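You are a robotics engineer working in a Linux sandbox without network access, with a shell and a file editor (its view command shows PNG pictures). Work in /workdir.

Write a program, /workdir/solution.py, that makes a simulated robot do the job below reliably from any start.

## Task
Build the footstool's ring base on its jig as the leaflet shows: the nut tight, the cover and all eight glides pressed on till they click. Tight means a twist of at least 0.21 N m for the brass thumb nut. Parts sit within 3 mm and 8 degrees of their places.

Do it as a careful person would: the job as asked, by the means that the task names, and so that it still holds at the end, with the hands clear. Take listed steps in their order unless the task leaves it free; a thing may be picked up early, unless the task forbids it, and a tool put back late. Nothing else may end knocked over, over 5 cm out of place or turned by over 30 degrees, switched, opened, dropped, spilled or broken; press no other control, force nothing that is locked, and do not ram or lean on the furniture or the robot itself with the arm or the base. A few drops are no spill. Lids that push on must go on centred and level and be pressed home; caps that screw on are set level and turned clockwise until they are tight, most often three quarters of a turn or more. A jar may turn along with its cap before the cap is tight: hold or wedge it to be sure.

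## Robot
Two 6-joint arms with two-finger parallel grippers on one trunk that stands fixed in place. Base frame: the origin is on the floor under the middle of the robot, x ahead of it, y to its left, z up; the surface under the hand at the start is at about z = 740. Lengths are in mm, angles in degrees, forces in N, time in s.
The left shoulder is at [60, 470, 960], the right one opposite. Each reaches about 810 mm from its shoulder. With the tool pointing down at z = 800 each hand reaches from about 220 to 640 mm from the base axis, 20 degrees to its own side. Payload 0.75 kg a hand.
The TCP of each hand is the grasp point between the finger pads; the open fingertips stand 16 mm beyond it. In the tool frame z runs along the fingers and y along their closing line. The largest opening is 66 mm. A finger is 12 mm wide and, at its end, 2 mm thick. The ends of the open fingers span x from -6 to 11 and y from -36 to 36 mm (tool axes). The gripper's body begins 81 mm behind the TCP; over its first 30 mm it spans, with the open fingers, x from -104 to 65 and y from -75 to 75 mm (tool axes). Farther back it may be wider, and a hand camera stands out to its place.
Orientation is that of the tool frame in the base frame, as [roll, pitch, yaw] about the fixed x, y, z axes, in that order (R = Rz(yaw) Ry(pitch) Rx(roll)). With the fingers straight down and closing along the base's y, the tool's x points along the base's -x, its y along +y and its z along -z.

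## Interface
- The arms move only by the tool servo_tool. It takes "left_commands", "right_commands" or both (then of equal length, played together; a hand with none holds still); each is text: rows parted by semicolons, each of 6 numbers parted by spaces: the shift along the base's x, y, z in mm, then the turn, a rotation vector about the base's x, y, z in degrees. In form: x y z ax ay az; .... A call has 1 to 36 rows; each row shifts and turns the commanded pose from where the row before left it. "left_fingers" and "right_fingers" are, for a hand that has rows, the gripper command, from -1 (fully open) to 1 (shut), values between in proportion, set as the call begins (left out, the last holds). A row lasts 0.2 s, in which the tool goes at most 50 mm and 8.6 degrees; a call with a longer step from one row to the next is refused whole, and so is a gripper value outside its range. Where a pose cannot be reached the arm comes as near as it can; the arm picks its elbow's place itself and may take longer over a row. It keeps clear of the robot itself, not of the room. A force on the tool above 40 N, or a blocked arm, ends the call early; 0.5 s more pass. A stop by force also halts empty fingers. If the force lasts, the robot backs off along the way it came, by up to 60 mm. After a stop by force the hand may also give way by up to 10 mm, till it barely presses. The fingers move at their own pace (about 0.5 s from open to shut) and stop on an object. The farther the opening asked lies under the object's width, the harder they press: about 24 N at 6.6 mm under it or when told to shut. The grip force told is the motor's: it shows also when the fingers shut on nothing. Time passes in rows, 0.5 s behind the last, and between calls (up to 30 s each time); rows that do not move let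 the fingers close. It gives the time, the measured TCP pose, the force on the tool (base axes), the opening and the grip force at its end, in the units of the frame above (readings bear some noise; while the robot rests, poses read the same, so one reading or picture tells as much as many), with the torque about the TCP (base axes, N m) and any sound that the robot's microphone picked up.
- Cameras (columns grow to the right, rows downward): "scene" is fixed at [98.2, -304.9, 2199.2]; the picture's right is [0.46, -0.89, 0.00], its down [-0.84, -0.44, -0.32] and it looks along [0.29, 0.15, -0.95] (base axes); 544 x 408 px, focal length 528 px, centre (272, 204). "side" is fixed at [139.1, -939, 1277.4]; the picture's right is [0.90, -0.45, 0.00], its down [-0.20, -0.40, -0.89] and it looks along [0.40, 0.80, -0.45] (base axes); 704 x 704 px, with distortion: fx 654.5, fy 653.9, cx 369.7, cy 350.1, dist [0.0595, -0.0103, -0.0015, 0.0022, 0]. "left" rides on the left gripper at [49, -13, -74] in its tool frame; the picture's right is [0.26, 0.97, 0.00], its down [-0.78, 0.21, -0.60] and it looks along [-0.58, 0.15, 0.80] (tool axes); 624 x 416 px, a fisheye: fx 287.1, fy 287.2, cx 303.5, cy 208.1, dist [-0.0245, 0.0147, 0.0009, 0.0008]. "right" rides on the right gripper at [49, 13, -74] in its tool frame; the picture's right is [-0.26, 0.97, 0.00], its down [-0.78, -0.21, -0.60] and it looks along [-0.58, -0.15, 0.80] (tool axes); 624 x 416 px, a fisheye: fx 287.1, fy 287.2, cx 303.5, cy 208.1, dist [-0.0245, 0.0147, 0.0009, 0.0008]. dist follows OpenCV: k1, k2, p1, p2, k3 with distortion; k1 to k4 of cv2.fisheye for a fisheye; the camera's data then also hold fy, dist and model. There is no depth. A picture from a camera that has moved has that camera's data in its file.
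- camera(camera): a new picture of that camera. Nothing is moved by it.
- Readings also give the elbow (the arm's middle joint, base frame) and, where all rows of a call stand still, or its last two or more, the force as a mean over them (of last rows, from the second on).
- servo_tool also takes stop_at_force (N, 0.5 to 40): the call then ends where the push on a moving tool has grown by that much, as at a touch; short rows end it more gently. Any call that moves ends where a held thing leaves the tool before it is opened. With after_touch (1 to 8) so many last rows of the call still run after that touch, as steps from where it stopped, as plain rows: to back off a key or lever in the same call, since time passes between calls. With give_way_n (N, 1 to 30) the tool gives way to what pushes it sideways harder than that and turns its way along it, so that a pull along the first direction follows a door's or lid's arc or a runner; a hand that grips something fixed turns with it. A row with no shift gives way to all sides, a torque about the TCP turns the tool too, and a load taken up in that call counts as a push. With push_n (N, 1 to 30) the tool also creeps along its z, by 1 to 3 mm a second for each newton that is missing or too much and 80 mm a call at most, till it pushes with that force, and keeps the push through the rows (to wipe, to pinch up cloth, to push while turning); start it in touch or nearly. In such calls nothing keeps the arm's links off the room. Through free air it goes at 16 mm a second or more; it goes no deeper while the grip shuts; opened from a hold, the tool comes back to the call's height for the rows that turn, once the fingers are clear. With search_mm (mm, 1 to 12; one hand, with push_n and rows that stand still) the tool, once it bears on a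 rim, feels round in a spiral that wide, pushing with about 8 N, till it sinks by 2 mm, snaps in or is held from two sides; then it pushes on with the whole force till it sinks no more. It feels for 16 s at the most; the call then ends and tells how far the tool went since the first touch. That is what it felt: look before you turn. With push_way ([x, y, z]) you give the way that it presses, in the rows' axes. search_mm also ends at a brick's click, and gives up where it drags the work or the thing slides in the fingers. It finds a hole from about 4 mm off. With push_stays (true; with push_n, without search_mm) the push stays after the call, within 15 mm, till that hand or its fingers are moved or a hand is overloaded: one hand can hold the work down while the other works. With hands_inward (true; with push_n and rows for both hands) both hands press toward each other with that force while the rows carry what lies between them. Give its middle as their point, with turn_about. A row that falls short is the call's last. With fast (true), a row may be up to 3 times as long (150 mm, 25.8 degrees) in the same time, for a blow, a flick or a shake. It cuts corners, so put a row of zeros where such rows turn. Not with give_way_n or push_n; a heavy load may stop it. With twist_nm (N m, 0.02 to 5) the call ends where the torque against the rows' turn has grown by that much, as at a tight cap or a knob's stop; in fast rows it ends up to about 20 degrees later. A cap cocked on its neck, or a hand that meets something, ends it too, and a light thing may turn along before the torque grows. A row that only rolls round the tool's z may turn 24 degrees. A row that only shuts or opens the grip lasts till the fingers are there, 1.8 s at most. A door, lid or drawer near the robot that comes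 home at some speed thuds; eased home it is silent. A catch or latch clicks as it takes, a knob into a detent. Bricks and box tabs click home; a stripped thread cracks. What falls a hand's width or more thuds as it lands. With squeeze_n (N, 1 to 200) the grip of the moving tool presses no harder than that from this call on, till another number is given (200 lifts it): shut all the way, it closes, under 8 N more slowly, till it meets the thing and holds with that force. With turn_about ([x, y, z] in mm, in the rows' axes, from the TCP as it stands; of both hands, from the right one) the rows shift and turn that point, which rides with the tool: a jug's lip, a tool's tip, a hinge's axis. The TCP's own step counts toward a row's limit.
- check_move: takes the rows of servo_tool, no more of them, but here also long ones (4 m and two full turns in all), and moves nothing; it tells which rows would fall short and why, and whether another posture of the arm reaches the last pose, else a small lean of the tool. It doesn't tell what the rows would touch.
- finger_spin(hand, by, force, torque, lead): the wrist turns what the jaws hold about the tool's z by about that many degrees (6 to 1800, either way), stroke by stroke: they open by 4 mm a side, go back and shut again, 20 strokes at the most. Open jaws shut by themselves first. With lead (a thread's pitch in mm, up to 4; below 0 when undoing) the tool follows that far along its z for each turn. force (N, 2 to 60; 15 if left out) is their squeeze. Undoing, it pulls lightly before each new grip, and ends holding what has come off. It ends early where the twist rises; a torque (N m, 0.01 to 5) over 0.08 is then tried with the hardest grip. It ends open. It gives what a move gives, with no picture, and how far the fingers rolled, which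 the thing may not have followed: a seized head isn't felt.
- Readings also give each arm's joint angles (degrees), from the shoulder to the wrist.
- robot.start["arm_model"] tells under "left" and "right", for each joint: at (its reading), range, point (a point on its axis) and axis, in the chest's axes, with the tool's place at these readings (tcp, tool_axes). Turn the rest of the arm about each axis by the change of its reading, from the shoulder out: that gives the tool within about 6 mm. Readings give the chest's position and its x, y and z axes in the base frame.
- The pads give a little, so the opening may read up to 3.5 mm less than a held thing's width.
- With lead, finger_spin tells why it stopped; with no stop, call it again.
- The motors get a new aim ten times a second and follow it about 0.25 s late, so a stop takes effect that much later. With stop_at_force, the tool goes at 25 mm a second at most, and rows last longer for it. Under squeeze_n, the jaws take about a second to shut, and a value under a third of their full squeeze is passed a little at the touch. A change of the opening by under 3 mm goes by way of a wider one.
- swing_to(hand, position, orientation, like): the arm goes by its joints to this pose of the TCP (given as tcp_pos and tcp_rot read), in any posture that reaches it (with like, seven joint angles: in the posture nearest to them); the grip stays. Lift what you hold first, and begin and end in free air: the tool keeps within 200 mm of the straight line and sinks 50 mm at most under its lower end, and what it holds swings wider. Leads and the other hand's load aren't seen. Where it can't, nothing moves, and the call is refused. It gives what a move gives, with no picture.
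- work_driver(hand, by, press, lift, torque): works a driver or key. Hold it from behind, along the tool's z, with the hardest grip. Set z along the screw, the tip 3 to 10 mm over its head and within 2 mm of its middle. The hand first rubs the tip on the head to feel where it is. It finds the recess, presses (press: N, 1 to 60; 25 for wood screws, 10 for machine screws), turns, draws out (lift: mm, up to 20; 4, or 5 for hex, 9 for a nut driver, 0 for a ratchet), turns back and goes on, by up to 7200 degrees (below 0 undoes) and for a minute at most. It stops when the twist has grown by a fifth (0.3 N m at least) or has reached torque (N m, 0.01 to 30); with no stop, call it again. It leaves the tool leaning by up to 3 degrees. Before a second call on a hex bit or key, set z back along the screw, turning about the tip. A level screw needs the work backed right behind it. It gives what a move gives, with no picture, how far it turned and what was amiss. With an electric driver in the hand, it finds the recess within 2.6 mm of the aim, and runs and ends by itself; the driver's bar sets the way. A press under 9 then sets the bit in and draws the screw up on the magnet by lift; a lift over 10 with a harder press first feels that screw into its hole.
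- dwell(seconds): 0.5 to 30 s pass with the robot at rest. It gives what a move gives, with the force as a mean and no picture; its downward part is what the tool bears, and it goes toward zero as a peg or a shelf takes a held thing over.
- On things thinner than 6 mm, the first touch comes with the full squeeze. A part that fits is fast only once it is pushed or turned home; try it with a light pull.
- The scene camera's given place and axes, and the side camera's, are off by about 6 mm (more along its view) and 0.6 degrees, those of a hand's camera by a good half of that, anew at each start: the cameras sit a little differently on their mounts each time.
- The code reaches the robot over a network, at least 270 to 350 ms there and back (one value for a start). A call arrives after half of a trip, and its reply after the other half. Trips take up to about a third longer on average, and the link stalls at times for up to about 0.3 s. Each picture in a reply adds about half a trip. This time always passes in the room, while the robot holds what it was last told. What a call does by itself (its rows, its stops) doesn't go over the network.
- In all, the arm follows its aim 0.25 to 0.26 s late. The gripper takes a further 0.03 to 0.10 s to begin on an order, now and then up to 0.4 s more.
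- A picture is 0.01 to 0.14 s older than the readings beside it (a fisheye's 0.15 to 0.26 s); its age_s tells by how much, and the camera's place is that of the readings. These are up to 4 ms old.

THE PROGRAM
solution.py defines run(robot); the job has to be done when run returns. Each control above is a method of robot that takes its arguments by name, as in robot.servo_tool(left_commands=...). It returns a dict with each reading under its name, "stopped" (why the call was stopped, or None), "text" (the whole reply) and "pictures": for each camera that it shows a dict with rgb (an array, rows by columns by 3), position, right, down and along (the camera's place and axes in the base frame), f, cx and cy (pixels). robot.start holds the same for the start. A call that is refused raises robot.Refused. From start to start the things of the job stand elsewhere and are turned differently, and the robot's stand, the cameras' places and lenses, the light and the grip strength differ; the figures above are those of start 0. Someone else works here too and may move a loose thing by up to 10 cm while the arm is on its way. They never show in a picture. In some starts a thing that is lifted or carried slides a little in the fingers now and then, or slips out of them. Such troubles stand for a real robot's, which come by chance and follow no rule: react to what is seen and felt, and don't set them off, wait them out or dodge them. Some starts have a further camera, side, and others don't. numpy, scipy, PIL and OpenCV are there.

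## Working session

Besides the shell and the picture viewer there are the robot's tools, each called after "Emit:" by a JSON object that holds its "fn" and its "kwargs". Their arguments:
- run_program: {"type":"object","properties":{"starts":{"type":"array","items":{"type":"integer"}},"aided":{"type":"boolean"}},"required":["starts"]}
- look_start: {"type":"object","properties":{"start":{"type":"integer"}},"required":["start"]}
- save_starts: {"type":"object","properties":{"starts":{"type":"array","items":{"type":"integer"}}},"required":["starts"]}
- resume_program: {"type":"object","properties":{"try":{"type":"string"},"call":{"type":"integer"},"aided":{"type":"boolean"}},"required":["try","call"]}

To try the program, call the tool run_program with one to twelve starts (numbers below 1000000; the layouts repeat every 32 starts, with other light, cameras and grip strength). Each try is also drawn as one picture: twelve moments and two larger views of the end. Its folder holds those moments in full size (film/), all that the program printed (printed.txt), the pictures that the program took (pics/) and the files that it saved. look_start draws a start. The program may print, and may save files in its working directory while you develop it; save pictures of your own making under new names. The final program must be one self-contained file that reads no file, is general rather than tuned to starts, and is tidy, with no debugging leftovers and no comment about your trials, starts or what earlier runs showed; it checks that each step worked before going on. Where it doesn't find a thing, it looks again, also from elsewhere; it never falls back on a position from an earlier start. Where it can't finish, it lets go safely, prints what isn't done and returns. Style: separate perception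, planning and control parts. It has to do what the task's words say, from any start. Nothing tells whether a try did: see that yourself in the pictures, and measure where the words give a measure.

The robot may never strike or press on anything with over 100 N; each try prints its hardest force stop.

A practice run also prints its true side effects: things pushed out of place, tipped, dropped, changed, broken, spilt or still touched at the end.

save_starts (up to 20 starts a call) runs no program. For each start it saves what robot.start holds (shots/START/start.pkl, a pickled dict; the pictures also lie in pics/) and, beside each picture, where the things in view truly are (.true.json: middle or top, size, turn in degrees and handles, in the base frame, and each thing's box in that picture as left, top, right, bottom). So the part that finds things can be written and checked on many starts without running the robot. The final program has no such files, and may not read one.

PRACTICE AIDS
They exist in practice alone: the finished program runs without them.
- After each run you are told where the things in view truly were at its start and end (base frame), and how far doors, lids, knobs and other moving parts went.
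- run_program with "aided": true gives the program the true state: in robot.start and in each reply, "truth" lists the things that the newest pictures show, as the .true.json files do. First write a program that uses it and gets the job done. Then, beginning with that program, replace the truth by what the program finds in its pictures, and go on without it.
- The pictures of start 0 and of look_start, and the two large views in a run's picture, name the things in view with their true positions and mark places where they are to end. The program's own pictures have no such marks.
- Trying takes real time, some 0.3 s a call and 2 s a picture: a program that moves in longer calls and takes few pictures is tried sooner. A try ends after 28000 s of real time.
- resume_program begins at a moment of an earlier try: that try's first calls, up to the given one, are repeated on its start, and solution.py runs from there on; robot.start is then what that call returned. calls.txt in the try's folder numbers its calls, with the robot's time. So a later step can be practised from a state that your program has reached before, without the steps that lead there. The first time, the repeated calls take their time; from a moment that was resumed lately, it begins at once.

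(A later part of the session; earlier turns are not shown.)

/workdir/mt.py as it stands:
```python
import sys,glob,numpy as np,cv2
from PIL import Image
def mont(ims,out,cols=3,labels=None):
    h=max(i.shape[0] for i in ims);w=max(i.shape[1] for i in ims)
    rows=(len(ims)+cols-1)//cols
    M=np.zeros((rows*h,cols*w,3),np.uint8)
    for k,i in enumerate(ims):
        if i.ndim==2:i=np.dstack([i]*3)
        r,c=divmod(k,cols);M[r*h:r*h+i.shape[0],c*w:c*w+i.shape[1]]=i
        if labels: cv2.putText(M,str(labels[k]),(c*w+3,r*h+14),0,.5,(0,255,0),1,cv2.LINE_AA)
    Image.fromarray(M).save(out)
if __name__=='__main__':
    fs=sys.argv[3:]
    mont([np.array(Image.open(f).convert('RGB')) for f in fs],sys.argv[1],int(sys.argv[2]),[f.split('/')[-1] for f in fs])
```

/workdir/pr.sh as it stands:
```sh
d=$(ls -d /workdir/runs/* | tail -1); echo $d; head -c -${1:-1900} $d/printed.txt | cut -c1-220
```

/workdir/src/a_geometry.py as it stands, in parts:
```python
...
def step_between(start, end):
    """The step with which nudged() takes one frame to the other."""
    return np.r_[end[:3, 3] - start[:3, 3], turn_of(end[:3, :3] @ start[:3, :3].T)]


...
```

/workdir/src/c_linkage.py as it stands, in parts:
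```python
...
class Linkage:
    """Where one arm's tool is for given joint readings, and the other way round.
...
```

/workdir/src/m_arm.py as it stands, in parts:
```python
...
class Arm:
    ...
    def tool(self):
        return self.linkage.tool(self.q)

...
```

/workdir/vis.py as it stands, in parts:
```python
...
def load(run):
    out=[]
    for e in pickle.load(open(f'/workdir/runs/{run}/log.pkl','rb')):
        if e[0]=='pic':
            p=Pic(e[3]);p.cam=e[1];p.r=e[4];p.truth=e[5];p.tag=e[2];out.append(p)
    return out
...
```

```bash
sh /workdir/pr.sh; cd /workdir; python3 - <<'E'
from xlib import *
D=pickle.load(open('runs/015_start5/steps.pkl','rb'));K=Linkage('right');print(D[0][-1])
for n,q0,c0,qg,c1,q1,q2,s in D[:24]:print(n,(qg-q0)[:5],(c1-c0)[:5],(q1-q0)[:5],step_between(K.tool(qg),K.tool(q1))[:3].round(1),step_between(K.tool(q1),K.tool(q2))[:3].round(1))
for m in(1,4):print(m,np.std([step_between(K.tool(d[3]),K.tool(d[6])) for d in D if d[0]==m],0),np.std([d[6]-d[3] for d in D if d[0]==m],0))
E
```

```text
/workdir/runs/015_start5
15 down r [ 328.2 -369.   761.8] [ 3.2  0.4  0.6  0.1 -0.1 -0.4] F [-3.67, -1.0, 3.3] [ 0.01  0.09 -0.01] w 60.3 0.0
16 shut r [ 328.6 -368.7  761.8] [ 3.6  0.6  0.7  0.1 -0.1 -0.1] F [-4.52, -1.04, 4.24] [ 0.02 -0.03 -0.01] w 41.6 22.2
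17 lift r [ 321.9 -368.2  801.9]  F [4.99, -0.06, -4.59] [ 0.05 -0.1   0.  ] w 41.6 22.1
   held cover [320.0, -366.0, 791.0] yaw -176.0 tilt 1
22 hover r [463.4  70.5 850.5] [ 0.9 -1.5 15.8 -0.6  0.  -0.2] F [ 5.3  8.5 -3.7] [-0.02 -0.08  0.03] w 41.6 21.7
   hover cover [467.0, 74.0, 840.0] yaw 124.0 tilt 1
25 hover r [460.2  70.2 851.3] [-0.2 -0.3 17.4 -0.2 -0.  -0.3] F [ 2.8  4.  -2.8] [ 0.01 -0.12  0.1 ] w 41.6 21.9
26 in r [460.2  69.7 840.9] [-0.2 -0.7  6.9  0.3  0.3 -0.2] F [-0.04, 1.21, 2.28] [-0.11  0.07 -0.06] w 41.6 21.9
   in cover [463.0, 74.0, 830.0] yaw 124.0 tilt 1
28 press3 r [459.7  68.9 839.3]  F [1.04, 1.75, 0.06] [ 0.29 -0.1   0.  ] w 41.6 22.2
29 press6 r [459.2  68.2 836.7]  F [4.92, 7.23, 1.95] [ 0.34 -0.24 -0.02] w 41.6 21.8
30 press10 r [459.1  67.8 836.2]  F [6.03, 8.21, 6.11] [ 0.35 -0.14  0.06] w 41.6 21.5
31 press15 r [458.8  67.5 835.8]  F [14.32, 21.31, 10.64] [ 0.03  0.12 -0.17] w 41.6 21.5
   pressed cover [462.0, 72.0, 825.0] yaw 125.0 tilt 5
33 open r [452.1  58.4 818.1]  F [4.34, 7.41, 9.42] [-0.15 -0.12 -0.01] w 59.3 0.1
   free cover [464.0, 74.0, 825.0] yaw 133.0 tilt 0
41 down r [ 516.9 -390.2  756.5] [-0.6  0.2  0.9  0.1  0.2  0.3] F [-5.45, -3.22, 3.01] [-0.07  0.08  0.06] w 39.6 0.0
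42 shut r [ 517.2 -389.9  756.2] [-0.3  0.5  0.6  0.1 -0.1  0.3] F [-5.4, -3.31, 3.33] [-0.06  0.07  0.06] w 21.0 22.4
43 lift r [ 515.2 -387.1  800.7]  F [4.53, 1.59, -4.3] [ 0.02 -0.14  0.05] w 21.0 22.3
   held glide [517.0, -396.0, 792.0] yaw 59.0 tilt 1
49 put r [ 520.2 -405.4  760.7] [ 0.2  1.4 -0.
[0.3  0.39 0.   0.22 0.   0.17]
4 [-0.03 -0.05 -0.11  0.    0.16] [ 0.    0.   -1.02  0.    1.38] [ 0.03  0.21 -1.27  0.04  1.5 ] [0.3 0.9 3.6] [-0.   0.   0.1]
1 [-0.12 -0.3   1.34 -0.04 -1.48] [-0.54 -0.41  0.17  0.   -0.12] [-0.04  0.   -0.15  0.11  0.35] [-0.1  1.2  4.8] [0.3 0.  0.2]
4 [ 0.04  0.38  0.66 -0.15 -1.57] [ 0.    1.44 -0.82 -1.11  0.17] [-0.03  0.9  -0.32 -1.04 -0.35] [ 2.2 -3.   0.7] [ 0.2 -0.   0. ]
1 [ 0.11 -1.54  2.54  0.89 -1.75] [ 0.71 -1.77  1.5   0.45 -0.51] [ 0.1  -0.17  0.7   0.1  -0.33] [ 3.8 -0.9 -2.6] [-0.1  0.1  0.1]
4 [ 0.15 -1.43  2.36  0.8  -1.86] [ 0.16 -0.08  0.53  0.   -0.44] [ 0.16 -0.04  0.27 -0.01 -0.22] [ 4.1 -0.5 -1.5] [-0.2 -0.   0.1]
1 [-0.22 -1.09  1.3   0.8  -1.16] [-0.79  0.26 -0.74 -0.    0.47] [-0.1  -0.13 -0.02  0.22  0.44] [ 0.5 -0.9 -1.6] [0.2 0.  0.3]
4 [ 0.01 -0.43  0.4   0.58 -1.21] [ 0.    0.55 -1.01  0.01  0.46] [-0.03 -0.04 -1.1   0.11  0.45] [ 2.1 -1.   4.3] [0.2 0.  0.1]
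1 [-0.29 -0.43  1.46  0.47 -1.48] [-0.22 -0.09  0.01 -0.01  0.07] [-0.17  0.02 -0.05  0.    0.04] [1.7 0.4 3.7] [ 0.2 -0.   0.1]
4 [ 0.04 -0.37  1.72  0.47 -1.8 ] [ 0.    0.11  0.14  0.   -0.25] [-0.07 -0.01 -0.02 -0.01 -0.18] [ 3.5 -0.8  5.7] [ 0.1 -0.1  0. ]
1 [ 0.23 -1.01  2.59  0.48 -1.82] [ 0.84 -0.64  0.83  0.   -0.19] [ 0.18  0.02  0.38  0.   -0.1 ] [4.3 0.4 2.2] [-0.2  0.1  0. ]
4 [ 0.1  -0.96  2.2   0.38 -1.78] [ 0.04  0.05  0.02  0.   -0.07] [ 0.01 -0.03  0.06 -0.   -0.02] [4.  0.1 2.7] [-0.1  0.1 -0. ]
1 [-0.01 -0.5   1.24  0.38 -1.29] [ 0.    0.42 -0.89  0.    0.47] [ 0.02 -0.   -0.24  0.01  0.34] [ 1.5 -0.3  3.2] [0.1 0.2 0.2]
4 [ 0.03 -0.93  2.14  0.37 -1.85] [ 0.   -0.4   0.57  0.   -0.17] [ 0.02 -0.03  0.01 -0.   -0.08] [3.5 0.7 2.9] [-0.3 -0.1 -0.1]
1 [-0.37 -0.54  1.26  0.36 -1.27] [-0.98  0.29 -0.73 -0.01  0.43] [-0.18 -0.01 -0.09 -0.2   0.19] [1.  0.3 2.3] [ 0.1 -0.7  1.5]
4 [ 0.22 -0.04  1.17  0.46 -1.86] [ 0.9   0.   -0.36  0.01 -0.06] [ 0.11  0.04 -0.21 -0.01 -0.32] [ 2.6 -1.5  6.4] [0.  0.3 0.1]
1 [ 0.34 -0.49  1.62  0.49 -1.26] [ 0.26 -0.03  0.29  0.01  0.17] [ 0.2   0.06 -0.14  0.11  0.18] [ 3.9 -0.4  4.2] [-0.1  0.1  0. ]
4 [-0.1   0.11  1.08  0.37 -1.43] [-0.82  1.44 -0.67 -0.01  0.01] [ 0.02  0.41  0.06 -0.31 -0.05] [ 0.7 -1.1  2.8] [ 0.2 -0.   0. ]
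1 [-0.01 -1.35  2.78  0.68 -2.07] [ 0.   -1.81  1.7  -0.   -0.67] [ 0.02 -0.06  0.81  0.09 -0.55] [ 3.5  0.2 -1.3] [ 0.  -0.2  0.1]
4 [ 0.06 -1.2   1.89  0.59 -1.53] [ 0.    0.07 -0.05  0.   -0.02] [-0.06 -0.03  0.03  0.1  -0.01] [ 3.6 -0.8 -0.7] [ 0.  -0.1  0.1]
1 [-0.29 -0.82  1.59  0.47 -1.62] [-0.25  0.33 -0.25 -0.01 -0.09] [-0.2   0.01 -0.05 -0.   -0.05] [1.9 0.3 1.2] [ 0.  -0.1  0.1]
4 [ 0.03 -1.3   1.78  0.48 -1.22] [ 0.   -0.5   0.15  0.01  0.35] [-0.04 -0.09  0.1   0.    0.1 ] [ 3.2 -0.5 -2. ] [ 0.  -0.1  0.1]
1 [ 0.29 -0.78  1.55  0.48 -1.61] [ 0.92  0.42 -0.12  0.   -0.29] [ 0.17 -0.02  0.03  0.1  -0.  ] [ 2.3 -1.4  1.1] [-0.1  0.1  0.1]
4 [ 0.05 -0.12  0.15  0.38 -0.87] [ 0.    0.63 -1.36  0.    0.73] [ 0.01  0.01 -1.08  0.01  0.68] [ 1.3 -1.1  5.2] [0.  0.2 0.2]
1 [ 0.2  -1.33  3.35  0.36 -2.47] [ 0.13 -1.19  2.06 -0.   -0.86] [ 0.03 -0.06  1.47 -0.01 -0.81] [ 3.4 -1.2 -1.5] [-0.1  0.   0.1]
1 [1.33 0.7  2.17 0.21 0.18 0.11] [0.11 0.35 0.33 0.16 0.19 0.15]
4 [1.1  0.96 2.29 0.21 0.19 0.15] [0.11 0.36 0.34 0.17 0.17 0.15]
```

```bash
cd /workdir; ls; ls src v runs; wc -l src/*.py *.py
```

```text
__pycache__
ba.py
devlib.py
fing.py
mont.py
mt.py
pics
pr.sh
runs
shots
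solution.py
src
start0
t.py
tr.py
v
vis.py
xlib.py
runs:
003_start2
004_start0
005_start0
006_start5
007_start5
008_start5
009_start5
010_start5
011_start5
012_start5
013_start5
014_start5
015_start5

src:
a_geometry.py
c_linkage.py
m_arm.py

v:
a.png
b.png
ba.pkl
ba1.pkl
ba2.pkl
ba3.pkl
ba4.pkl
c.png
cal5.pkl
fing.pkl
leaf.png
legs5.pkl
scenes0.png
scenes1.png
scenes2.png
scenes3.png
  196 src/a_geometry.py
   76 src/c_linkage.py
  127 src/m_arm.py
  177 ba.py
   73 devlib.py
   52 fing.py
   13 mont.py
   14 mt.py
   38 solution.py
    5 t.py
   20 tr.py
   51 vis.py
   73 xlib.py
  915 total
```

```bash
cd /workdir; cat src/a_geometry.py src/c_linkage.py src/m_arm.py
```

```text
import os

os.environ.setdefault("OPENBLAS_NUM_THREADS", "1")

import itertools
from dataclasses import dataclass, field

import cv2
import numpy as np
from scipy.optimize import least_squares
from scipy.spatial import ConvexHull
from scipy.spatial.transform import Rotation

# ======================================================================================
# Geometry. Poses are 4 x 4 matrices; lengths are in mm and angles in degrees.
# ======================================================================================

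EX, EY, UP = np.eye(3)


def vec(*values):
    return np.array(values, float)


def norm(v):
    return np.linalg.norm(v, axis=-1)


def unit(v):
    return v / np.maximum(norm(v), 1e-12)[..., None]


def sind(angle):
    return np.sin(np.radians(angle))


def cosd(angle):
    return np.cos(np.radians(angle))


def heading(v):
    return np.degrees(np.arctan2(v[1], v[0]))


def level(angle):
    """The level unit vector with this heading."""
    return vec(cosd(angle), sind(angle), 0)


def wrap(angle, period=360):
    return (angle + period / 2) % period - period / 2


def angle_between(a, b):
    return np.degrees(np.arccos(np.clip(unit(a) @ unit(b), -1, 1)))


def rot(turn):
    """The rotation matrix of a rotation vector."""
    return cv2.Rodrigues(np.radians(np.asarray(turn, float)))[0]


def turn_of(rotation):
    """The rotation vector of a rotation matrix."""
    return Rotation.from_matrix(rotation[:3, :3]).as_rotvec(degrees=True)


def pose(position=(0, 0, 0), rotation=np.eye(3)):
    result = np.eye(4)
    result[:3, :3], result[:3, 3] = rotation, position
    return result


def inverse(frame):
    return pose(-frame[:3, :3].T @ frame[:3, 3], frame[:3, :3].T)


def apply(frame, points):
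    return np.asarray(points, float) @ frame[:3, :3].T + frame[:3, 3]


def shifted(frame, shift):
    return pose(frame[:3, 3] + shift, frame[:3, :3])


def nudged(frame, step):
    """The frame shifted by step[:3] and turned about its own origin by step[3:]."""
    return pose(frame[:3, 3] + step[:3], rot(step[3:]) @ frame[:3, :3])


def step_between(start, end):
    """The step with which nudged() takes one frame to the other."""
    return np.r_[end[:3, 3] - start[:3, 3], turn_of(end[:3, :3] @ start[:3, :3].T)]


def turned_about(frame, point, turn):
    return pose(point, rot(turn)) @ pose(-np.asarray(point)) @ frame


def tilt_of(frame):
    return angle_between(frame[:3, 2], UP)


def turn_onto(a, b):
    """The least turn that takes direction a to direction b."""
    axis = np.cross(a, b)
    if norm(axis) < 1e-9:
        axis = np.cross(a, EX if abs(unit(a)[0]) < 0.9 else EY)
    return unit(axis) * angle_between(a, b)


class Mesh:
    """Closed triangle surfaces, with what it takes to tell their outline from any eye."""

    CREASE = 38

    def __init__(self, *shells):
        starts = np.cumsum([0] + [len(points) for points, _ in shells])
        self.points = np.vstack([points for points, _ in shells])
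        faces = np.vstack([shell[1] + start for shell, start in zip(shells, starts)])
        a, b, c = self.points[faces.T]
        normals = np.cross(b - a, c - a)
        real = norm(normals) > 1e-7
        self.faces, self.normals = faces[real], unit(normals[real])
        sides = np.sort(np.vstack([self.faces[:, k] for k in ([0, 1], [1, 2], [2, 0])]), 1)
        order = np.lexsort(sides.T)
        twin = np.flatnonzero((sides[order[1:]] == sides[order[:-1]]).all(1))
        self.edges = sides[order[twin]]
        self.edge_faces = np.c_[order[twin], order[twin + 1]] % len(self.faces)
        first, second = self.normals[self.edge_faces.T]
        self.sharp = (first * second).sum(1) < cosd(self.CREASE)
        self.edge_shell = np.searchsorted(starts, self.edges[:, 0], "right") - 1

    def facing(self, eye):
        return ((eye - self.points[self.faces[:, 0]]) * self.normals).sum(1) > 0

    def outline(self, eye, spacing):
        """Samples, `spacing` radians apart, of the rims and creases that face the eye.

        Returns their edges, their shares along these edges, and which are on a rim."""
        first, second = self.facing(eye)[self.edge_faces.T]
        edges = np.flatnonzero((first != second) | (first & second & self.sharp))
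        a, b = self.points[self.edges[edges].T]
        lengths = norm(unit(a - eye) - unit(b - eye))
        ends = np.cumsum(lengths)
        along = np.arange(spacing / 2, ends[-1], spacing)
        which = np.searchsorted(ends, along)
        shares = 1 - (ends[which] - along) / lengths[which]
        return edges[which], 0.1 + 0.8 * shares, (first != second)[edges[which]]

    def depth(self, eye, rays):
        """How far each unit ray from the eye goes until it meets the surface."""
        front = self.facing(eye)
        a, b, c = self.points[self.faces[front].T] - eye
        rays32 = rays.astype(np.float32)
        inside = np.ones((len(rays), len(a)), bool)
        for p, q in ((a, b), (b, c), (c, a)):
            inside &= rays32 @ np.cross(p, q).T.astype(np.float32) <= 0
        ray, face = np.nonzero(inside)
        normals = self.normals[front][face]
        reach = (normals * a[face]).sum(1) / np.minimum((normals * rays[ray]).sum(1), -1e-9)
        nearest = np.full(len(rays), np.inf)
        np.minimum.at(nearest, ray, reach)
        return nearest


def skin(loops):
    """The surface through loops of points, each running anticlockwise round the way on."""
    count, size = loops.shape[:2]
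    i, j = np.mgrid[:count - 1, :size]
    a, b = i * size + j, i * size + (j + 1) % size
    faces = np.r_[np.stack([a, b, b + size], -1), np.stack([a, b + size, a + size], -1)]
    return loops.reshape(-1, 3), faces.reshape(-1, 3)


def lathe(profile, sides=32, at=(0, 0, 0)):
    """The surface of revolution of (radius, height) pairs that go up its outer side."""
    circle = np.array([level(a) for a in np.arange(sides) * 360 / sides])
    return skin(np.array([radius * circle + height * UP + at for radius, height in profile]))


def hull(points):
    points = np.array(points, float)
    solid = ConvexHull(points)
    a, b, c = points[solid.simplices.T]
    inward = (np.cross(b - a, c - a) * solid.equations[:, :3]).sum(1) < 0
    return points, np.where(inward[:, None], solid.simplices[:, ::-1], solid.simplices)


def box(xs, ys, zs):
    return hull(list(itertools.product(xs, ys, zs)))


def fourfold(shell, start=0):
    """Four copies of a shell, a quarter turn apart."""
    return [(shell[0] @ rot(UP * (start + 90 * k)).T, shell[1]) for k in range(4)]


# ======================================================================================
# Kinematics
# ======================================================================================

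class Linkage:
    """Where one arm's tool is for given joint readings, and the other way round.

    `errors` holds what the readings miss: the zeros of the six joints, the shoulder's
    shift and lean, the lengths of the two long links, and a step of the tool."""

    SPREAD = np.r_[1.2, 1.2, 1.2, 2.5, 2.5, 2.5, 7, 5, 4, 0.4, 0.7, 1.5, 1.5,
                   0.7, 0.7, 0.7, 0.25, 0.25, 0.25]
    LOW = vec(-120, -60, 24, -115, 12, -168)
    HIGH = vec(120, 67, 160, 115, 121, 168)
    CRANK = np.degrees(np.arctan2(60, 300))

    def __init__(self, side, errors=None):
        self.side, self.sign = side, 1 if side == "right" else -1
        self.errors = e = np.zeros(len(self.SPREAD)) if errors is None else errors
        self.shoulder = pose(vec(60, -470 * self.sign, 960) + e[6:9], rot([e[9], e[10], 0]))
        self.upper, self.fore = np.hypot(60, 300) + e[11], 300 + e[12]
        self.hand = nudged(pose(199.7 * UP), e[13:19])

    def frames(self, joints):
        """The frames behind the six joints."""
        q = joints + self.errors[:6]
        elbow = self.upper * vec(sind(self.CRANK), 0, cosd(self.CRANK))
        offsets = (0 * UP, 0 * UP, elbow, self.fore * UP, 0 * UP, 0 * UP)
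        links = [pose(at, rot(axis * a)) for at, axis, a in zip(offsets, self.axes(), q)]
        return np.array(list(itertools.accumulate([self.shoulder] + links, np.matmul))[1:])

    def axes(self):
        roll = self.sign * UP
        return np.array([roll, EY, EY, roll, EY, roll])

    def tool(self, joints):
        return self.frames(joints)[-1] @ self.hand

    def jacobian(self, joints, point):
        """The step of a point that rides on the tool, for one degree of each joint."""
        frames = self.frames(joints)
        axes = np.einsum("nij,nj->ni", frames[:, :3, :3], self.axes())
        return np.c_[np.radians(np.cross(axes, point - frames[:, :3, 3])), axes].T

    def joints(self, tools):
        """The readings that give one tool pose or many; NaN where it is too far."""
        wrists = inverse(self.shoulder) @ tools @ inverse(self.hand)
        x, y, z = np.moveaxis(wrists[..., :3, 3], -1, 0)
        upper, fore = self.upper, self.fore
        cosine = (x * x + y * y + z * z - upper ** 2 - fore ** 2) / (2 * upper * fore)
        bend = np.arccos(np.where(np.abs(cosine) <= 1, cosine, np.nan))
        swing = np.arctan2(y, x)
        lean = (np.arctan2(np.hypot(x, y), z)
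                - np.arctan2(fore * np.sin(bend), upper + fore * np.cos(bend)))
        a, b, c = np.moveaxis(wrists[..., :3, :3], (-2, -1), (0, 1))
        a, b = np.cos(swing) * a + np.sin(swing) * b, np.cos(swing) * b - np.sin(swing) * a
        slope = lean + bend
        a, c = np.cos(slope) * a - np.sin(slope) * c, np.cos(slope) * c + np.sin(slope) * a
        angles = (self.sign * swing, lean, bend, self.sign * np.arctan2(b[2], a[2]),
                  np.arccos(np.clip(c[2], -1, 1)), self.sign * np.arctan2(c[1], -c[0]))
        crank = vec(0, -self.CRANK, self.CRANK, 0, 0, 0)
        return np.degrees(np.stack(angles, -1)) + crank - self.errors[:6]

    def allows(self, joints):
        return ((joints > self.LOW) & (joints < self.HIGH)).all(-1)

    def outward(self, point):
        """The heading from the shoulder to a point."""
        return heading(point[:2] - self.shoulder[:2, 3])


def pointing(position, yaw, pitch=0, spin=0):
    """A tool pose: fingers down, closing across `yaw`, then pitched toward `yaw`."""
    return pose(position, rot(UP * yaw) @ rot(EY * (180 - pitch)) @ rot(UP * spin))


# ======================================================================================
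# Control: one arm
# ======================================================================================

class Arm:
    """Moves one arm along joint paths, leading each joint by the slack of its friction."""

    SLACK = vec(0.2, 0.7, 0.35, 0.12, 0.15, 0.25)
    GIVE = vec(0.73, 0.225, 0.2, 0.6, 0.48, 3.0)  # degrees for each N m
    MAX_ROWS = 36

    def __init__(self, robot, side):
        self.robot, self.side = robot, side
        self.nominal = self.linkage = Linkage(side)
        self.take(robot.start)
        self.aim = self.nominal.tool(self.q)
        self.slack, self.sense = self.SLACK.copy(), np.zeros(6)
        self.lag_doubt = np.array([np.diag([1.0, (0.5 * s) ** 2]) for s in self.SLACK])

    def take(self, reply):
        self.reply = reply
        turn = Rotation.from_euler("xyz", self.reading("tcp_rot"), degrees=True)
        self.q = self.nominal.joints(pose(self.reading("tcp_pos"), turn.as_matrix()))

    def reading(self, name):
        return np.array(self.reply[f"{self.side}_{name}"], float)

    @property
    def tool(self):
        return self.linkage.tool(self.q)

    @property
    def width(self):
        return float(self.reading("width"))

    def send(self, aims, opening=None, **options):
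        """Plays commanded poses, one a row. Tells whether all of them were played."""
        if opening is not None:
            options[f"{self.side}_fingers"] = float(np.clip(1 - opening / 33, -1, 1))
        rows = []
        for start, end in zip([self.aim] + aims, aims):
            step = step_between(start, end)
            count = int(max(norm(step[:3]) / 49, norm(step[3:]) / 8.5)) + 1
            rows += [np.round(step / count, 3)] * count
        for first in range(0, len(rows), self.MAX_ROWS):
            part = rows[first:first + self.MAX_ROWS]
            text = ";".join(" ".join(f"{value:.3f}" for value in row) for row in part)
            self.take(self.robot.servo_tool(**{f"{self.side}_commands": text}, **options))
            if self.reply["stopped"]:
                self.forget_aim()
                return False
            for row in part:
                self.aim = nudged(self.aim, row)
        return True

    def forget_aim(self):
        self.aim, self.sense = self.nominal.tool(self.q), np.zeros(6)
        self.lag_doubt[:, 0, 0] += self.slack ** 2

    def lead(self, path, least=0.07):
        """The joint commands under which the joints themselves run along this path."""
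        command, rest, commands = self.nominal.joints(self.aim), self.q, []
        for q in path:
            moves = np.abs(q - rest) > least
            self.sense = np.where(moves, np.sign(q - rest), self.sense)
            command = np.where(moves, q + self.sense * self.slack, command)
            rest = np.where(moves, q, rest)
            commands.append(command)
        return commands

    def follow(self, path, rest=2, free=True, **options):
        """Runs along a joint path; `free` says that the tool ends in free air."""
        aims = [self.nominal.tool(q) for q in self.lead(path)]
        done = self.send(aims + aims[-1:] * rest, **options)
        if done and free and rest:
            self.learn_lag()
        return done

    def learn_lag(self):
        """Splits how far each joint trails into its slack and an error of the aim."""
        command = self.nominal.joints(self.aim)
        surprise = command - self.q - self.sense * self.slack
        for j in np.flatnonzero(self.sense):
            row = vec(1, self.sense[j])
            doubt = self.lag_doubt[j] + np.diag([0.05, 0.02]) ** 2
            gain = doubt @ row / (row @ doubt @ row + 0.07 ** 2)
            command[j] -= gain[0] * surprise[j]
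            self.slack[j] = np.clip(self.slack[j] + gain[1] * surprise[j], 0, 2)
            self.lag_doubt[j] = doubt - np.outer(gain, row @ doubt)
        self.aim = self.nominal.tool(command)

    def line(self, goal, pace=25, start=None):
        """The joint path on which the tool goes straight, `pace` mm a row."""
        start = self.tool if start is None else start
        step = step_between(start, goal)
        count = int(max(norm(step[:3]) / pace, norm(step[3:]) / 7)) + 1
        tools = [nudged(start, step * (k + 1) / count) for k in range(count)]
        return list(self.linkage.joints(np.array(tools)))

    def swing(self, goal, start=None):
        """The joint path on which all joints turn evenly to the joint angles `goal`."""
        start = self.q if start is None else start
        tools = [self.linkage.tool(q) for q in np.linspace(start, goal, 6)]
        steps = np.array([step_between(a, b) for a, b in zip(tools, tools[1:])])
        count = int(5 * max(norm(steps[:, :3]).max() / 42, norm(steps[:, 3:]).max() / 8)) + 1
        return list(np.linspace(start, goal, count + 1)[1:])

    def settle(self, goal, within=0.5, tries=3):
        """Brings the tool to a pose nearby, correcting till it is there."""
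        for _ in range(tries):
            miss = step_between(self.tool, goal)
            if norm(miss[:3] * (1, 1, 0.5)) < within and norm(miss[3:]) < within:
                break
            if not self.follow(self.line(goal), rest=1):
                return False
        return True

    def fingers(self, opening, rows=2, **options):
        return self.send([self.aim] * rows, opening, **options)

    def pressing(self, joints, point, force):
        """The commanded pose that, with the arm held at `joints`, exerts just this force."""
        torques = np.degrees(self.linkage.jacobian(joints, point)[:3].T @ force) / 1000
        beyond = self.GIVE * torques
        return self.nominal.tool(joints + beyond + np.clip(beyond, -self.slack, self.slack))
```

```bash
cd /workdir; cat xlib.py vis.py fing.py
```

```text
import sys,pickle,time
sys.path.insert(0,'/workdir')
for f in('a_geometry','c_linkage','m_arm'):exec(open(f'/workdir/src/{f}.py').read())
np.set_printoptions(precision=2,suppress=True,linewidth=200)
class Log:
    def __init__(s,robot): s.r=robot;s.start=robot.start;s.log=[];s.last=robot.start;s.tag='';s.Refused=robot.Refused;s.keys=set(robot.start);s.n=0
    def __getattr__(s,name):
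        def f(**k):
            r=getattr(s.r,name)(**k);s.n+=1
            if name=='camera':s.log.append(('pic',k['camera'],s.tag,r['pictures'][k['camera']],{a:b for a,b in s.last.items() if a not in('pictures','truth')},r.get('truth')))
            else:
                s.last=r;s.log.append(('move',k,None,r))
                new={a:b for a,b in r.items() if a not in s.keys and 'mean force' not in a and 'allow' not in a and a not in('truth','stops so far')}
                if new or r['stopped']:print('   !!',s.n,new,r['stopped'])
            return r
        return f
    def save(s):pickle.dump(s.log,open('log.pkl','wb'))
CAL={'right':[-1.02,-0.92,-0.16,2.91,3.05,0.14,10.15,-1.17,-2.81,0.03,0.88,-0.56,-2.03,0.08,0.3,-0.52,0.05,-0.33,-0.01],'left':[0.44,-0.29,-0.15,-1.65,-1.04,-1.46,-5.67,-1.17,-2.22,0.11,0.27,0.93,0.52,0.59,-0.18,-0.58,-0.08,-0.19,0.01]}
def setup(robot):
    global R
    R=Log(robot);A=[]
    for h in('left','right'):
        a=Arm(R,h);x=np.array(CAL[h]);c=vec(49,13*a.nominal.sign,-74);x[13:16]+=c-rot(x[16:19])@c;a.linkage=Linkage(h,x);A.append(a)
    return R,*A
def st(a,tag,goal=None):
    print(R.n,tag,a.side[0],a.tool[:3,3].round(1),'' if goal is None else step_between(goal,a.tool).round(1),'F',a.reply.get(a.side+'_mean force',a.reading('contact_force')),a.reading('ft_torque'),'w',a.width,a.reading('finger_force'))
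def look(c,tag='',name=None,near=None):
    R.tag=tag;r=R.camera(camera=c)
    if name:
        L=[t for t in r['truth'] if name in t['name']]
        if not L:print('  not seen',name);return
        t=min(L,key=lambda t:norm(np.array(t['centre'])-near)) if near is not None else L[0]
        print('  ',tag,name,t['centre'],'yaw',t['yaw'],'tilt',t['tilt']);return t
def hop(a,goal,z=900,opening=None):
    up=shifted(a.tool,UP*max(0,z-a.tool[2,3]))
    while not np.isfinite(a.linkage.joints(up)).all():up=shifted(up,-3*level(a.linkage.outward(up[:3,3])))
    dn=shifted(goal,UP*max(0,z-goal[2,3]))
    p=a.line(up,35);p+=a.swing(a.linkage.joints(dn),p[-1]);p+=a.line(goal,30,dn)
    assert np.isfinite(p).all(),p
    a.follow(p,opening=opening)
def down(a,goal,pace=8,free=True):a.follow(a.line(goal,pace),free=free)
def press(a,F,pt=(3,0,10),n=4):
    q=a.q;p=apply(a.tool,pt)
    a.send([a.pressing(q,p,-UP*F*(k+1)/n) for k in range(n)]+[a.pressing(q,p,-UP*F)]*3);st(a,f'press{F}')
def relax(a):a.send([a.nominal.tool(a.q)]*2);a.sense[:]=0
def tip(p,yaw,pitch=0,spin=0,d=10): return pointing(p,yaw,pitch,spin)@pose((-3,0,-d))
def pick(a,T,op,z=860):
    hop(a,shifted(T,UP*35),z,op);a.settle(shifted(T,UP*35));down(a,T);st(a,'down',T);a.fingers(0,4);st(a,'shut',T);down(a,shifted(T,UP*40),15);st(a,'lift')
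def put(a,T,op,z=860):
    hop(a,shifted(T,UP*25),z);a.settle(shifted(T,UP*25));down(a,shifted(T,-UP),5,False);st(a,'put',T);a.fingers(op,3);down(a,shifted(T,UP*40),15)
J=vec(464,74,0)
def warm(l,r):
    for a,p in((r,vec(400,-300,900)),(l,vec(330,300,900))):
        q=a.linkage.joints(pointing(p,a.linkage.outward(p)));hop(a,a.linkage.tool(q),930)
        for s in(3,0,3,0):a.follow(a.swing(q+s))
def legto(l,L,ang,G,lean=0):
    T=L@G;pick(l,T,40,880);c0=apply(L,(63.7,0,25));print('was',c0.round(),heading(L[:3,0]),tilt_of(L));look('left','leg','leg',c0+UP*40)
    goal=pose(J+level(ang)*20+UP*795,rot(UP*ang));c=apply(goal,(63.7,0,25));T=goal@G
    hop(l,shifted(T,UP*25),925);l.settle(shifted(T,UP*25));st(l,'hover',T);t=look('left','leg hover','leg',c+UP*25)
    T=turned_about(shifted(l.tool,(c-t['centre'])),c,-UP*wrap(t['yaw']-ang));T=turned_about(T,apply(goal,(0,0,3)),goal[:3,:3]@unit(vec(125,0,42))*lean);l.settle(shifted(T,UP*25),tries=5);st(l,'hover',T);look('side','leg hover','leg',c+UP*25)
    for z in(12,4,-1):down(l,shifted(T,z*UP),3,False);st(l,'in',T)
    press(l,5);look('left','leg in','leg',c);relax(l);l.fingers(35,3);down(l,shifted(T,UP*50),15);look('left','leg free','leg',c)
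def roundto(r,name,p,g,pitch,op,hov,d=11,yaw=None,Fs=(5,)):
    T=tip(p,r.linkage.outward(p),pitch,0,d);pick(r,T,op,900);look(r.side,'held',name,p+UP*40)
    T=tip(g,r.linkage.outward(g) if yaw is None else yaw,pitch,0,d)
    hop(r,shifted(T,UP*(hov+5)),915);r.settle(shifted(T,UP*(hov+5)));st(r,'hover',T);t=look(r.side,'hover',name,g)
    T=shifted(r.tool,g-t['centre']);r.settle(shifted(T,UP*hov),tries=6);st(r,'hover',T)
    down(r,T,3,False);st(r,'in',T);look(r.side,'in',name,g)
    for F in Fs:press(r,F,n=1)
    look(r.side,'pressed',name,g);return T
def roll(a,to,pace,**k):
    q=a.nominal.joints(a.aim);n=int(abs(to-q[5])/pace)+1
    return a.send([a.nominal.tool(np.r_[q[:5],v]) for v in np.linspace(q[5],to,n+1)[1:]]+[a.nominal.tool(np.r_[q[:5],to])]*2,**k)
import sys,pickle
sys.path.insert(0,'/workdir')
exec(open('/workdir/src/a_geometry.py').read())
from mt import mont
class Pic:
    def __init__(s,p):
        s.rgb=p['rgb'];s.f=np.array([p['f'],p.get('fy',p['f'])]);s.c=np.array([p['cx'],p['cy']]);s.dist=np.array(p.get('dist',[0]*5),float);s.model=p.get('model')
        R=np.array([p['right'],p['down'],p['along']]).T;u,_,vt=np.linalg.svd(R)
        s.read=pose(p['position'],u@vt);s.T=s.read.copy()
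        s.img=cv2.GaussianBlur(s.rgb.astype(np.float32),(0,0),.6)
    def proj(s,P):
        P=np.atleast_2d(P)
        if s.model=='fisheye':
            r=np.hypot(P[:,0],P[:,1])+1e-12;t=np.arctan2(r,P[:,2]);k=s.dist
            return P[:,:2]*(t*(1+k[0]*t**2+k[1]*t**4+k[2]*t**6+k[3]*t**8)/r)[:,None]*s.f+s.c
        return cv2.projectPoints(P,np.zeros(3),np.zeros(3),np.array([[s.f[0],0,s.c[0]],[0,s.f[1],s.c[1]],[0,0,1]]),s.dist)[0][:,0]
    def px(s,P): return s.proj(apply(inverse(s.T),P))
    def rays(s,uv):
        uv=np.atleast_2d(np.array(uv,float))
        if s.model=='fisheye':
            m=(uv-s.c)/s.f;d=norm(m)+1e-12;t=d.copy();k=s.dist
            for _ in range(8):t=d/(1+k[0]*t**2+k[1]*t**4+k[2]*t**6+k[3]*t**8)
            return np.c_[m*(np.sin(t)/d)[:,None],np.cos(t)]
        m=cv2.undistortPoints(uv[:,None],np.array([[s.f[0],0,s.c[0]],[0,s.f[1],s.c[1]],[0,0,1]]),s.dist)[:,0]
        return unit(np.c_[m,np.ones(len(m))])
    def onz(s,uv,z):
        d=s.rays(uv)@s.T[:3,:3].T;return s.T[:3,3]+d*((z-s.T[2,3])/d[:,2])[:,None]
def load(run):
    out=[]
    for e in pickle.load(open(f'/workdir/runs/{run}/log.pkl','rb')):
        if e[0]=='pic':
            p=Pic(e[3]);p.cam=e[1];p.r=e[4];p.truth=e[5];p.tag=e[2];out.append(p)
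    return out
def zoom(rgb,x0,y0,x1,y1,k,pts=(),gamma=1,grid=0):
    im=cv2.resize(rgb[y0:y1,x0:x1],None,fx=k,fy=k,interpolation=cv2.INTER_CUBIC)
    im=(255*(im/255.)**gamma).astype(np.uint8)
    if grid:
        for x in range(-(-x0//grid)*grid,x1,grid):
            cv2.putText(im,str(x),(int((x-x0+.5)*k)-12,10),0,.35,(0,255,255),1)
            for y in range(-(-y0//grid)*grid,y1,grid):
                cv2.drawMarker(im,(int((x-x0+.5)*k),int((y-y0+.5)*k)),(0,255,255),0,4)
                if x<x0+grid:cv2.putText(im,str(y),(0,int((y-y0+.5)*k)+3),0,.35,(0,255,255),1)
    for uv,col in pts:
        for u in (np.atleast_2d(uv)-[x0,y0]+.5)*k-.5:
            if np.all(np.abs(u)<5000):cv2.circle(im,tuple(np.round(u*8).astype(int)),8,col,-1,cv2.LINE_AA,3)
    return im
def samples(mesh,eye,sp):
    e,sh,rim=mesh.outline(eye,sp)
    a,b=mesh.points[mesh.edges[e].T];P=a+(b-a)*sh[:,None]
    d=norm(P-eye);vis=mesh.depth(eye,(P-eye)/d[:,None])>d-.7
    return e[vis],sh[vis],rim[vis],P[vis],unit(b-a)[vis]
from ba import *
def toolT(r,h): return pose(r[h+'_tcp_pos'],Rotation.from_euler('xyz',r[h+'_tcp_rot'],degrees=True).as_matrix())
par0=dict(xb=-6,sb=.2,xf=6,sf=.25,y0=0,si=.07,yo=2.5,so=.4,so2=0,xc=19,zc=-54,rc=7,yb=27,z1=-42,a1=50,zt=16,ym=27,xm=18,xn=-14)
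def finger(w,xb,sb,xf,sf,y0,si,yo,so,so2,xc,zc,rc,yb,z1,a1,zt,ym,xm,xn):
    st=[(z,xf+sf*(16-z),yo+so*(16-z)-so2*((16-z)/50)**2) for z in np.linspace(zt,z1,5)]
    st+=[(zc+rc*sind(a),xc+rc*cosd(a),yb) for a in np.linspace(a1,-70,8)]
    L=[]
    for z,f,o in st[::-1]:
        b=xb-sb*(16-z);i=y0+si*(16-z)
        L.append([(b,i,z),(f,i,z),(f,o,z),(b,o,z)])
    L=np.array(L);L=np.r_[[np.tile(L[0].mean(0),(4,1))],L,[np.tile(L[-1].mean(0),(4,1))]]+EY*w/2
    return Mesh(skin(L),skin(L[:,::-1]*(1,-1,1)))
if __name__=='__main__':
    P=[p for p in load('007_start5') if p.tag=='fing' and p.r[p.cam+'_width']>1]
    for p in P:p.g=(5,p.cam)
    for s in range(32):
        r=pickle.load(open(f'shots/{s}/start.pkl','rb'))
        for h in('left','right'):
            if s!=5:p=Pic(r['pictures'][h]);p.r=r;p.cam=h;p.g=(s,h);P.append(p)
    G={}
    for i,p in enumerate(P):
        p.i=i;p.nom=inverse(toolT(p.r,p.cam))@p.read;G[p.g]=p.nom.copy();p.w=p.r[p.cam+'_width']
        v,u=np.mgrid[:416,:624];p.free=((np.hypot(u-312,v-208)<300)).astype(np.uint8)
    for h in('left','right'):
        A=np.array([np.r_[p.nom[:3,3],turn_of(p.nom),p.f,p.c] for p in P if p.cam==h and p.g[0]!=5]);print(h,A.mean(0).round(2),A.std(0).round(2))
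    nom={g:T.copy() for g,T in G.items()};gi={g:k for k,g in enumerate(G)}
    par=dict(par0);names=[k for k in par if k not in('ym','xm','xn','a1')];ns=len(names)
    for it,R in enumerate([25,25,20,20,15,15,10,10,6,6,4,4,3,2,2]+[20,15,10,6,4,3,2,2,2,2]):
        N=ns+6*len(G);H=np.zeros((N,N));g=np.zeros(N)
        H[range(ns),range(ns)]=[300 if k[0]=='s' and k!='so2' else .3 for k in names]
        for k,j in gi.items():
            ci=np.arange(6)+ns+6*j;W=1/np.repeat([2,.3],3)**2;H[ci,ci]+=W;g[ci]+=W*step_between(G[k],nom[k])
        res=[]
        for p in P:
            if it<15 and p.g[0]!=5:continue
            p.T=G[p.g];o=Obj('f',finger,dict(par,w=p.w),np.eye(4),'dark');r=R if it<15 or p.g[0]!=5 else 2
            m=obs(p,o,r);m['w']*=m['rim']*(m['W'][:,2]>np.where(m['W'][:,0]<0,-50,-57));Gd=m['G'];cols=[]
            for f in names:
                d=(finger(**{**o.par,f:par[f]+1e-3}).points-o.mesh.points)/1e-3
                a,b=d[o.mesh.edges[m['e']].T];cols.append(((a+(b-a)*m['sh'][:,None])*Gd).sum(1))
            J=np.c_[np.array(cols).T,-Gd,-np.radians(np.cross(m['W']-p.T[:3,3],Gd))];ix=np.r_[np.arange(ns),np.arange(6)+ns+6*gi[p.g]]
            s=max(r/5,.4);w=m['w']/(1+(m['off']/s)**2)/s**2*.3
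            H[np.ix_(ix,ix)]+=J.T@(J*w[:,None]);g[ix]+=J.T@(w*m['off']);res.append(np.median(np.abs(m['off'][m['w']>.5])))
        x=np.linalg.solve(H,g)
        for k,f in enumerate(names):par[f]+=x[k]
        for k,j in gi.items():G[k]=nudged(G[k],x[ns+6*j:ns+6*j+6])
        if it in(14,24):print({k:round(float(v),3) for k,v in par.items()},np.round(res,2))
    E=np.array([step_between(nom[k],G[k]) for k in G]);print(E[:2].round(2),E.mean(0).round(2),E.std(0).round(2),np.abs(E).max(0).round(2))
    ims=[]
    for i in(0,8,4,14):
        p=P[i];p.T=G[p.g];ims.append(draw(p,[Obj('f',finger,dict(par,w=p.w),np.eye(4),'dark')],gamma=.6))
    mont(ims,'v/a.png',2);pickle.dump((par,G),open('v/fing.pkl','wb'))
```

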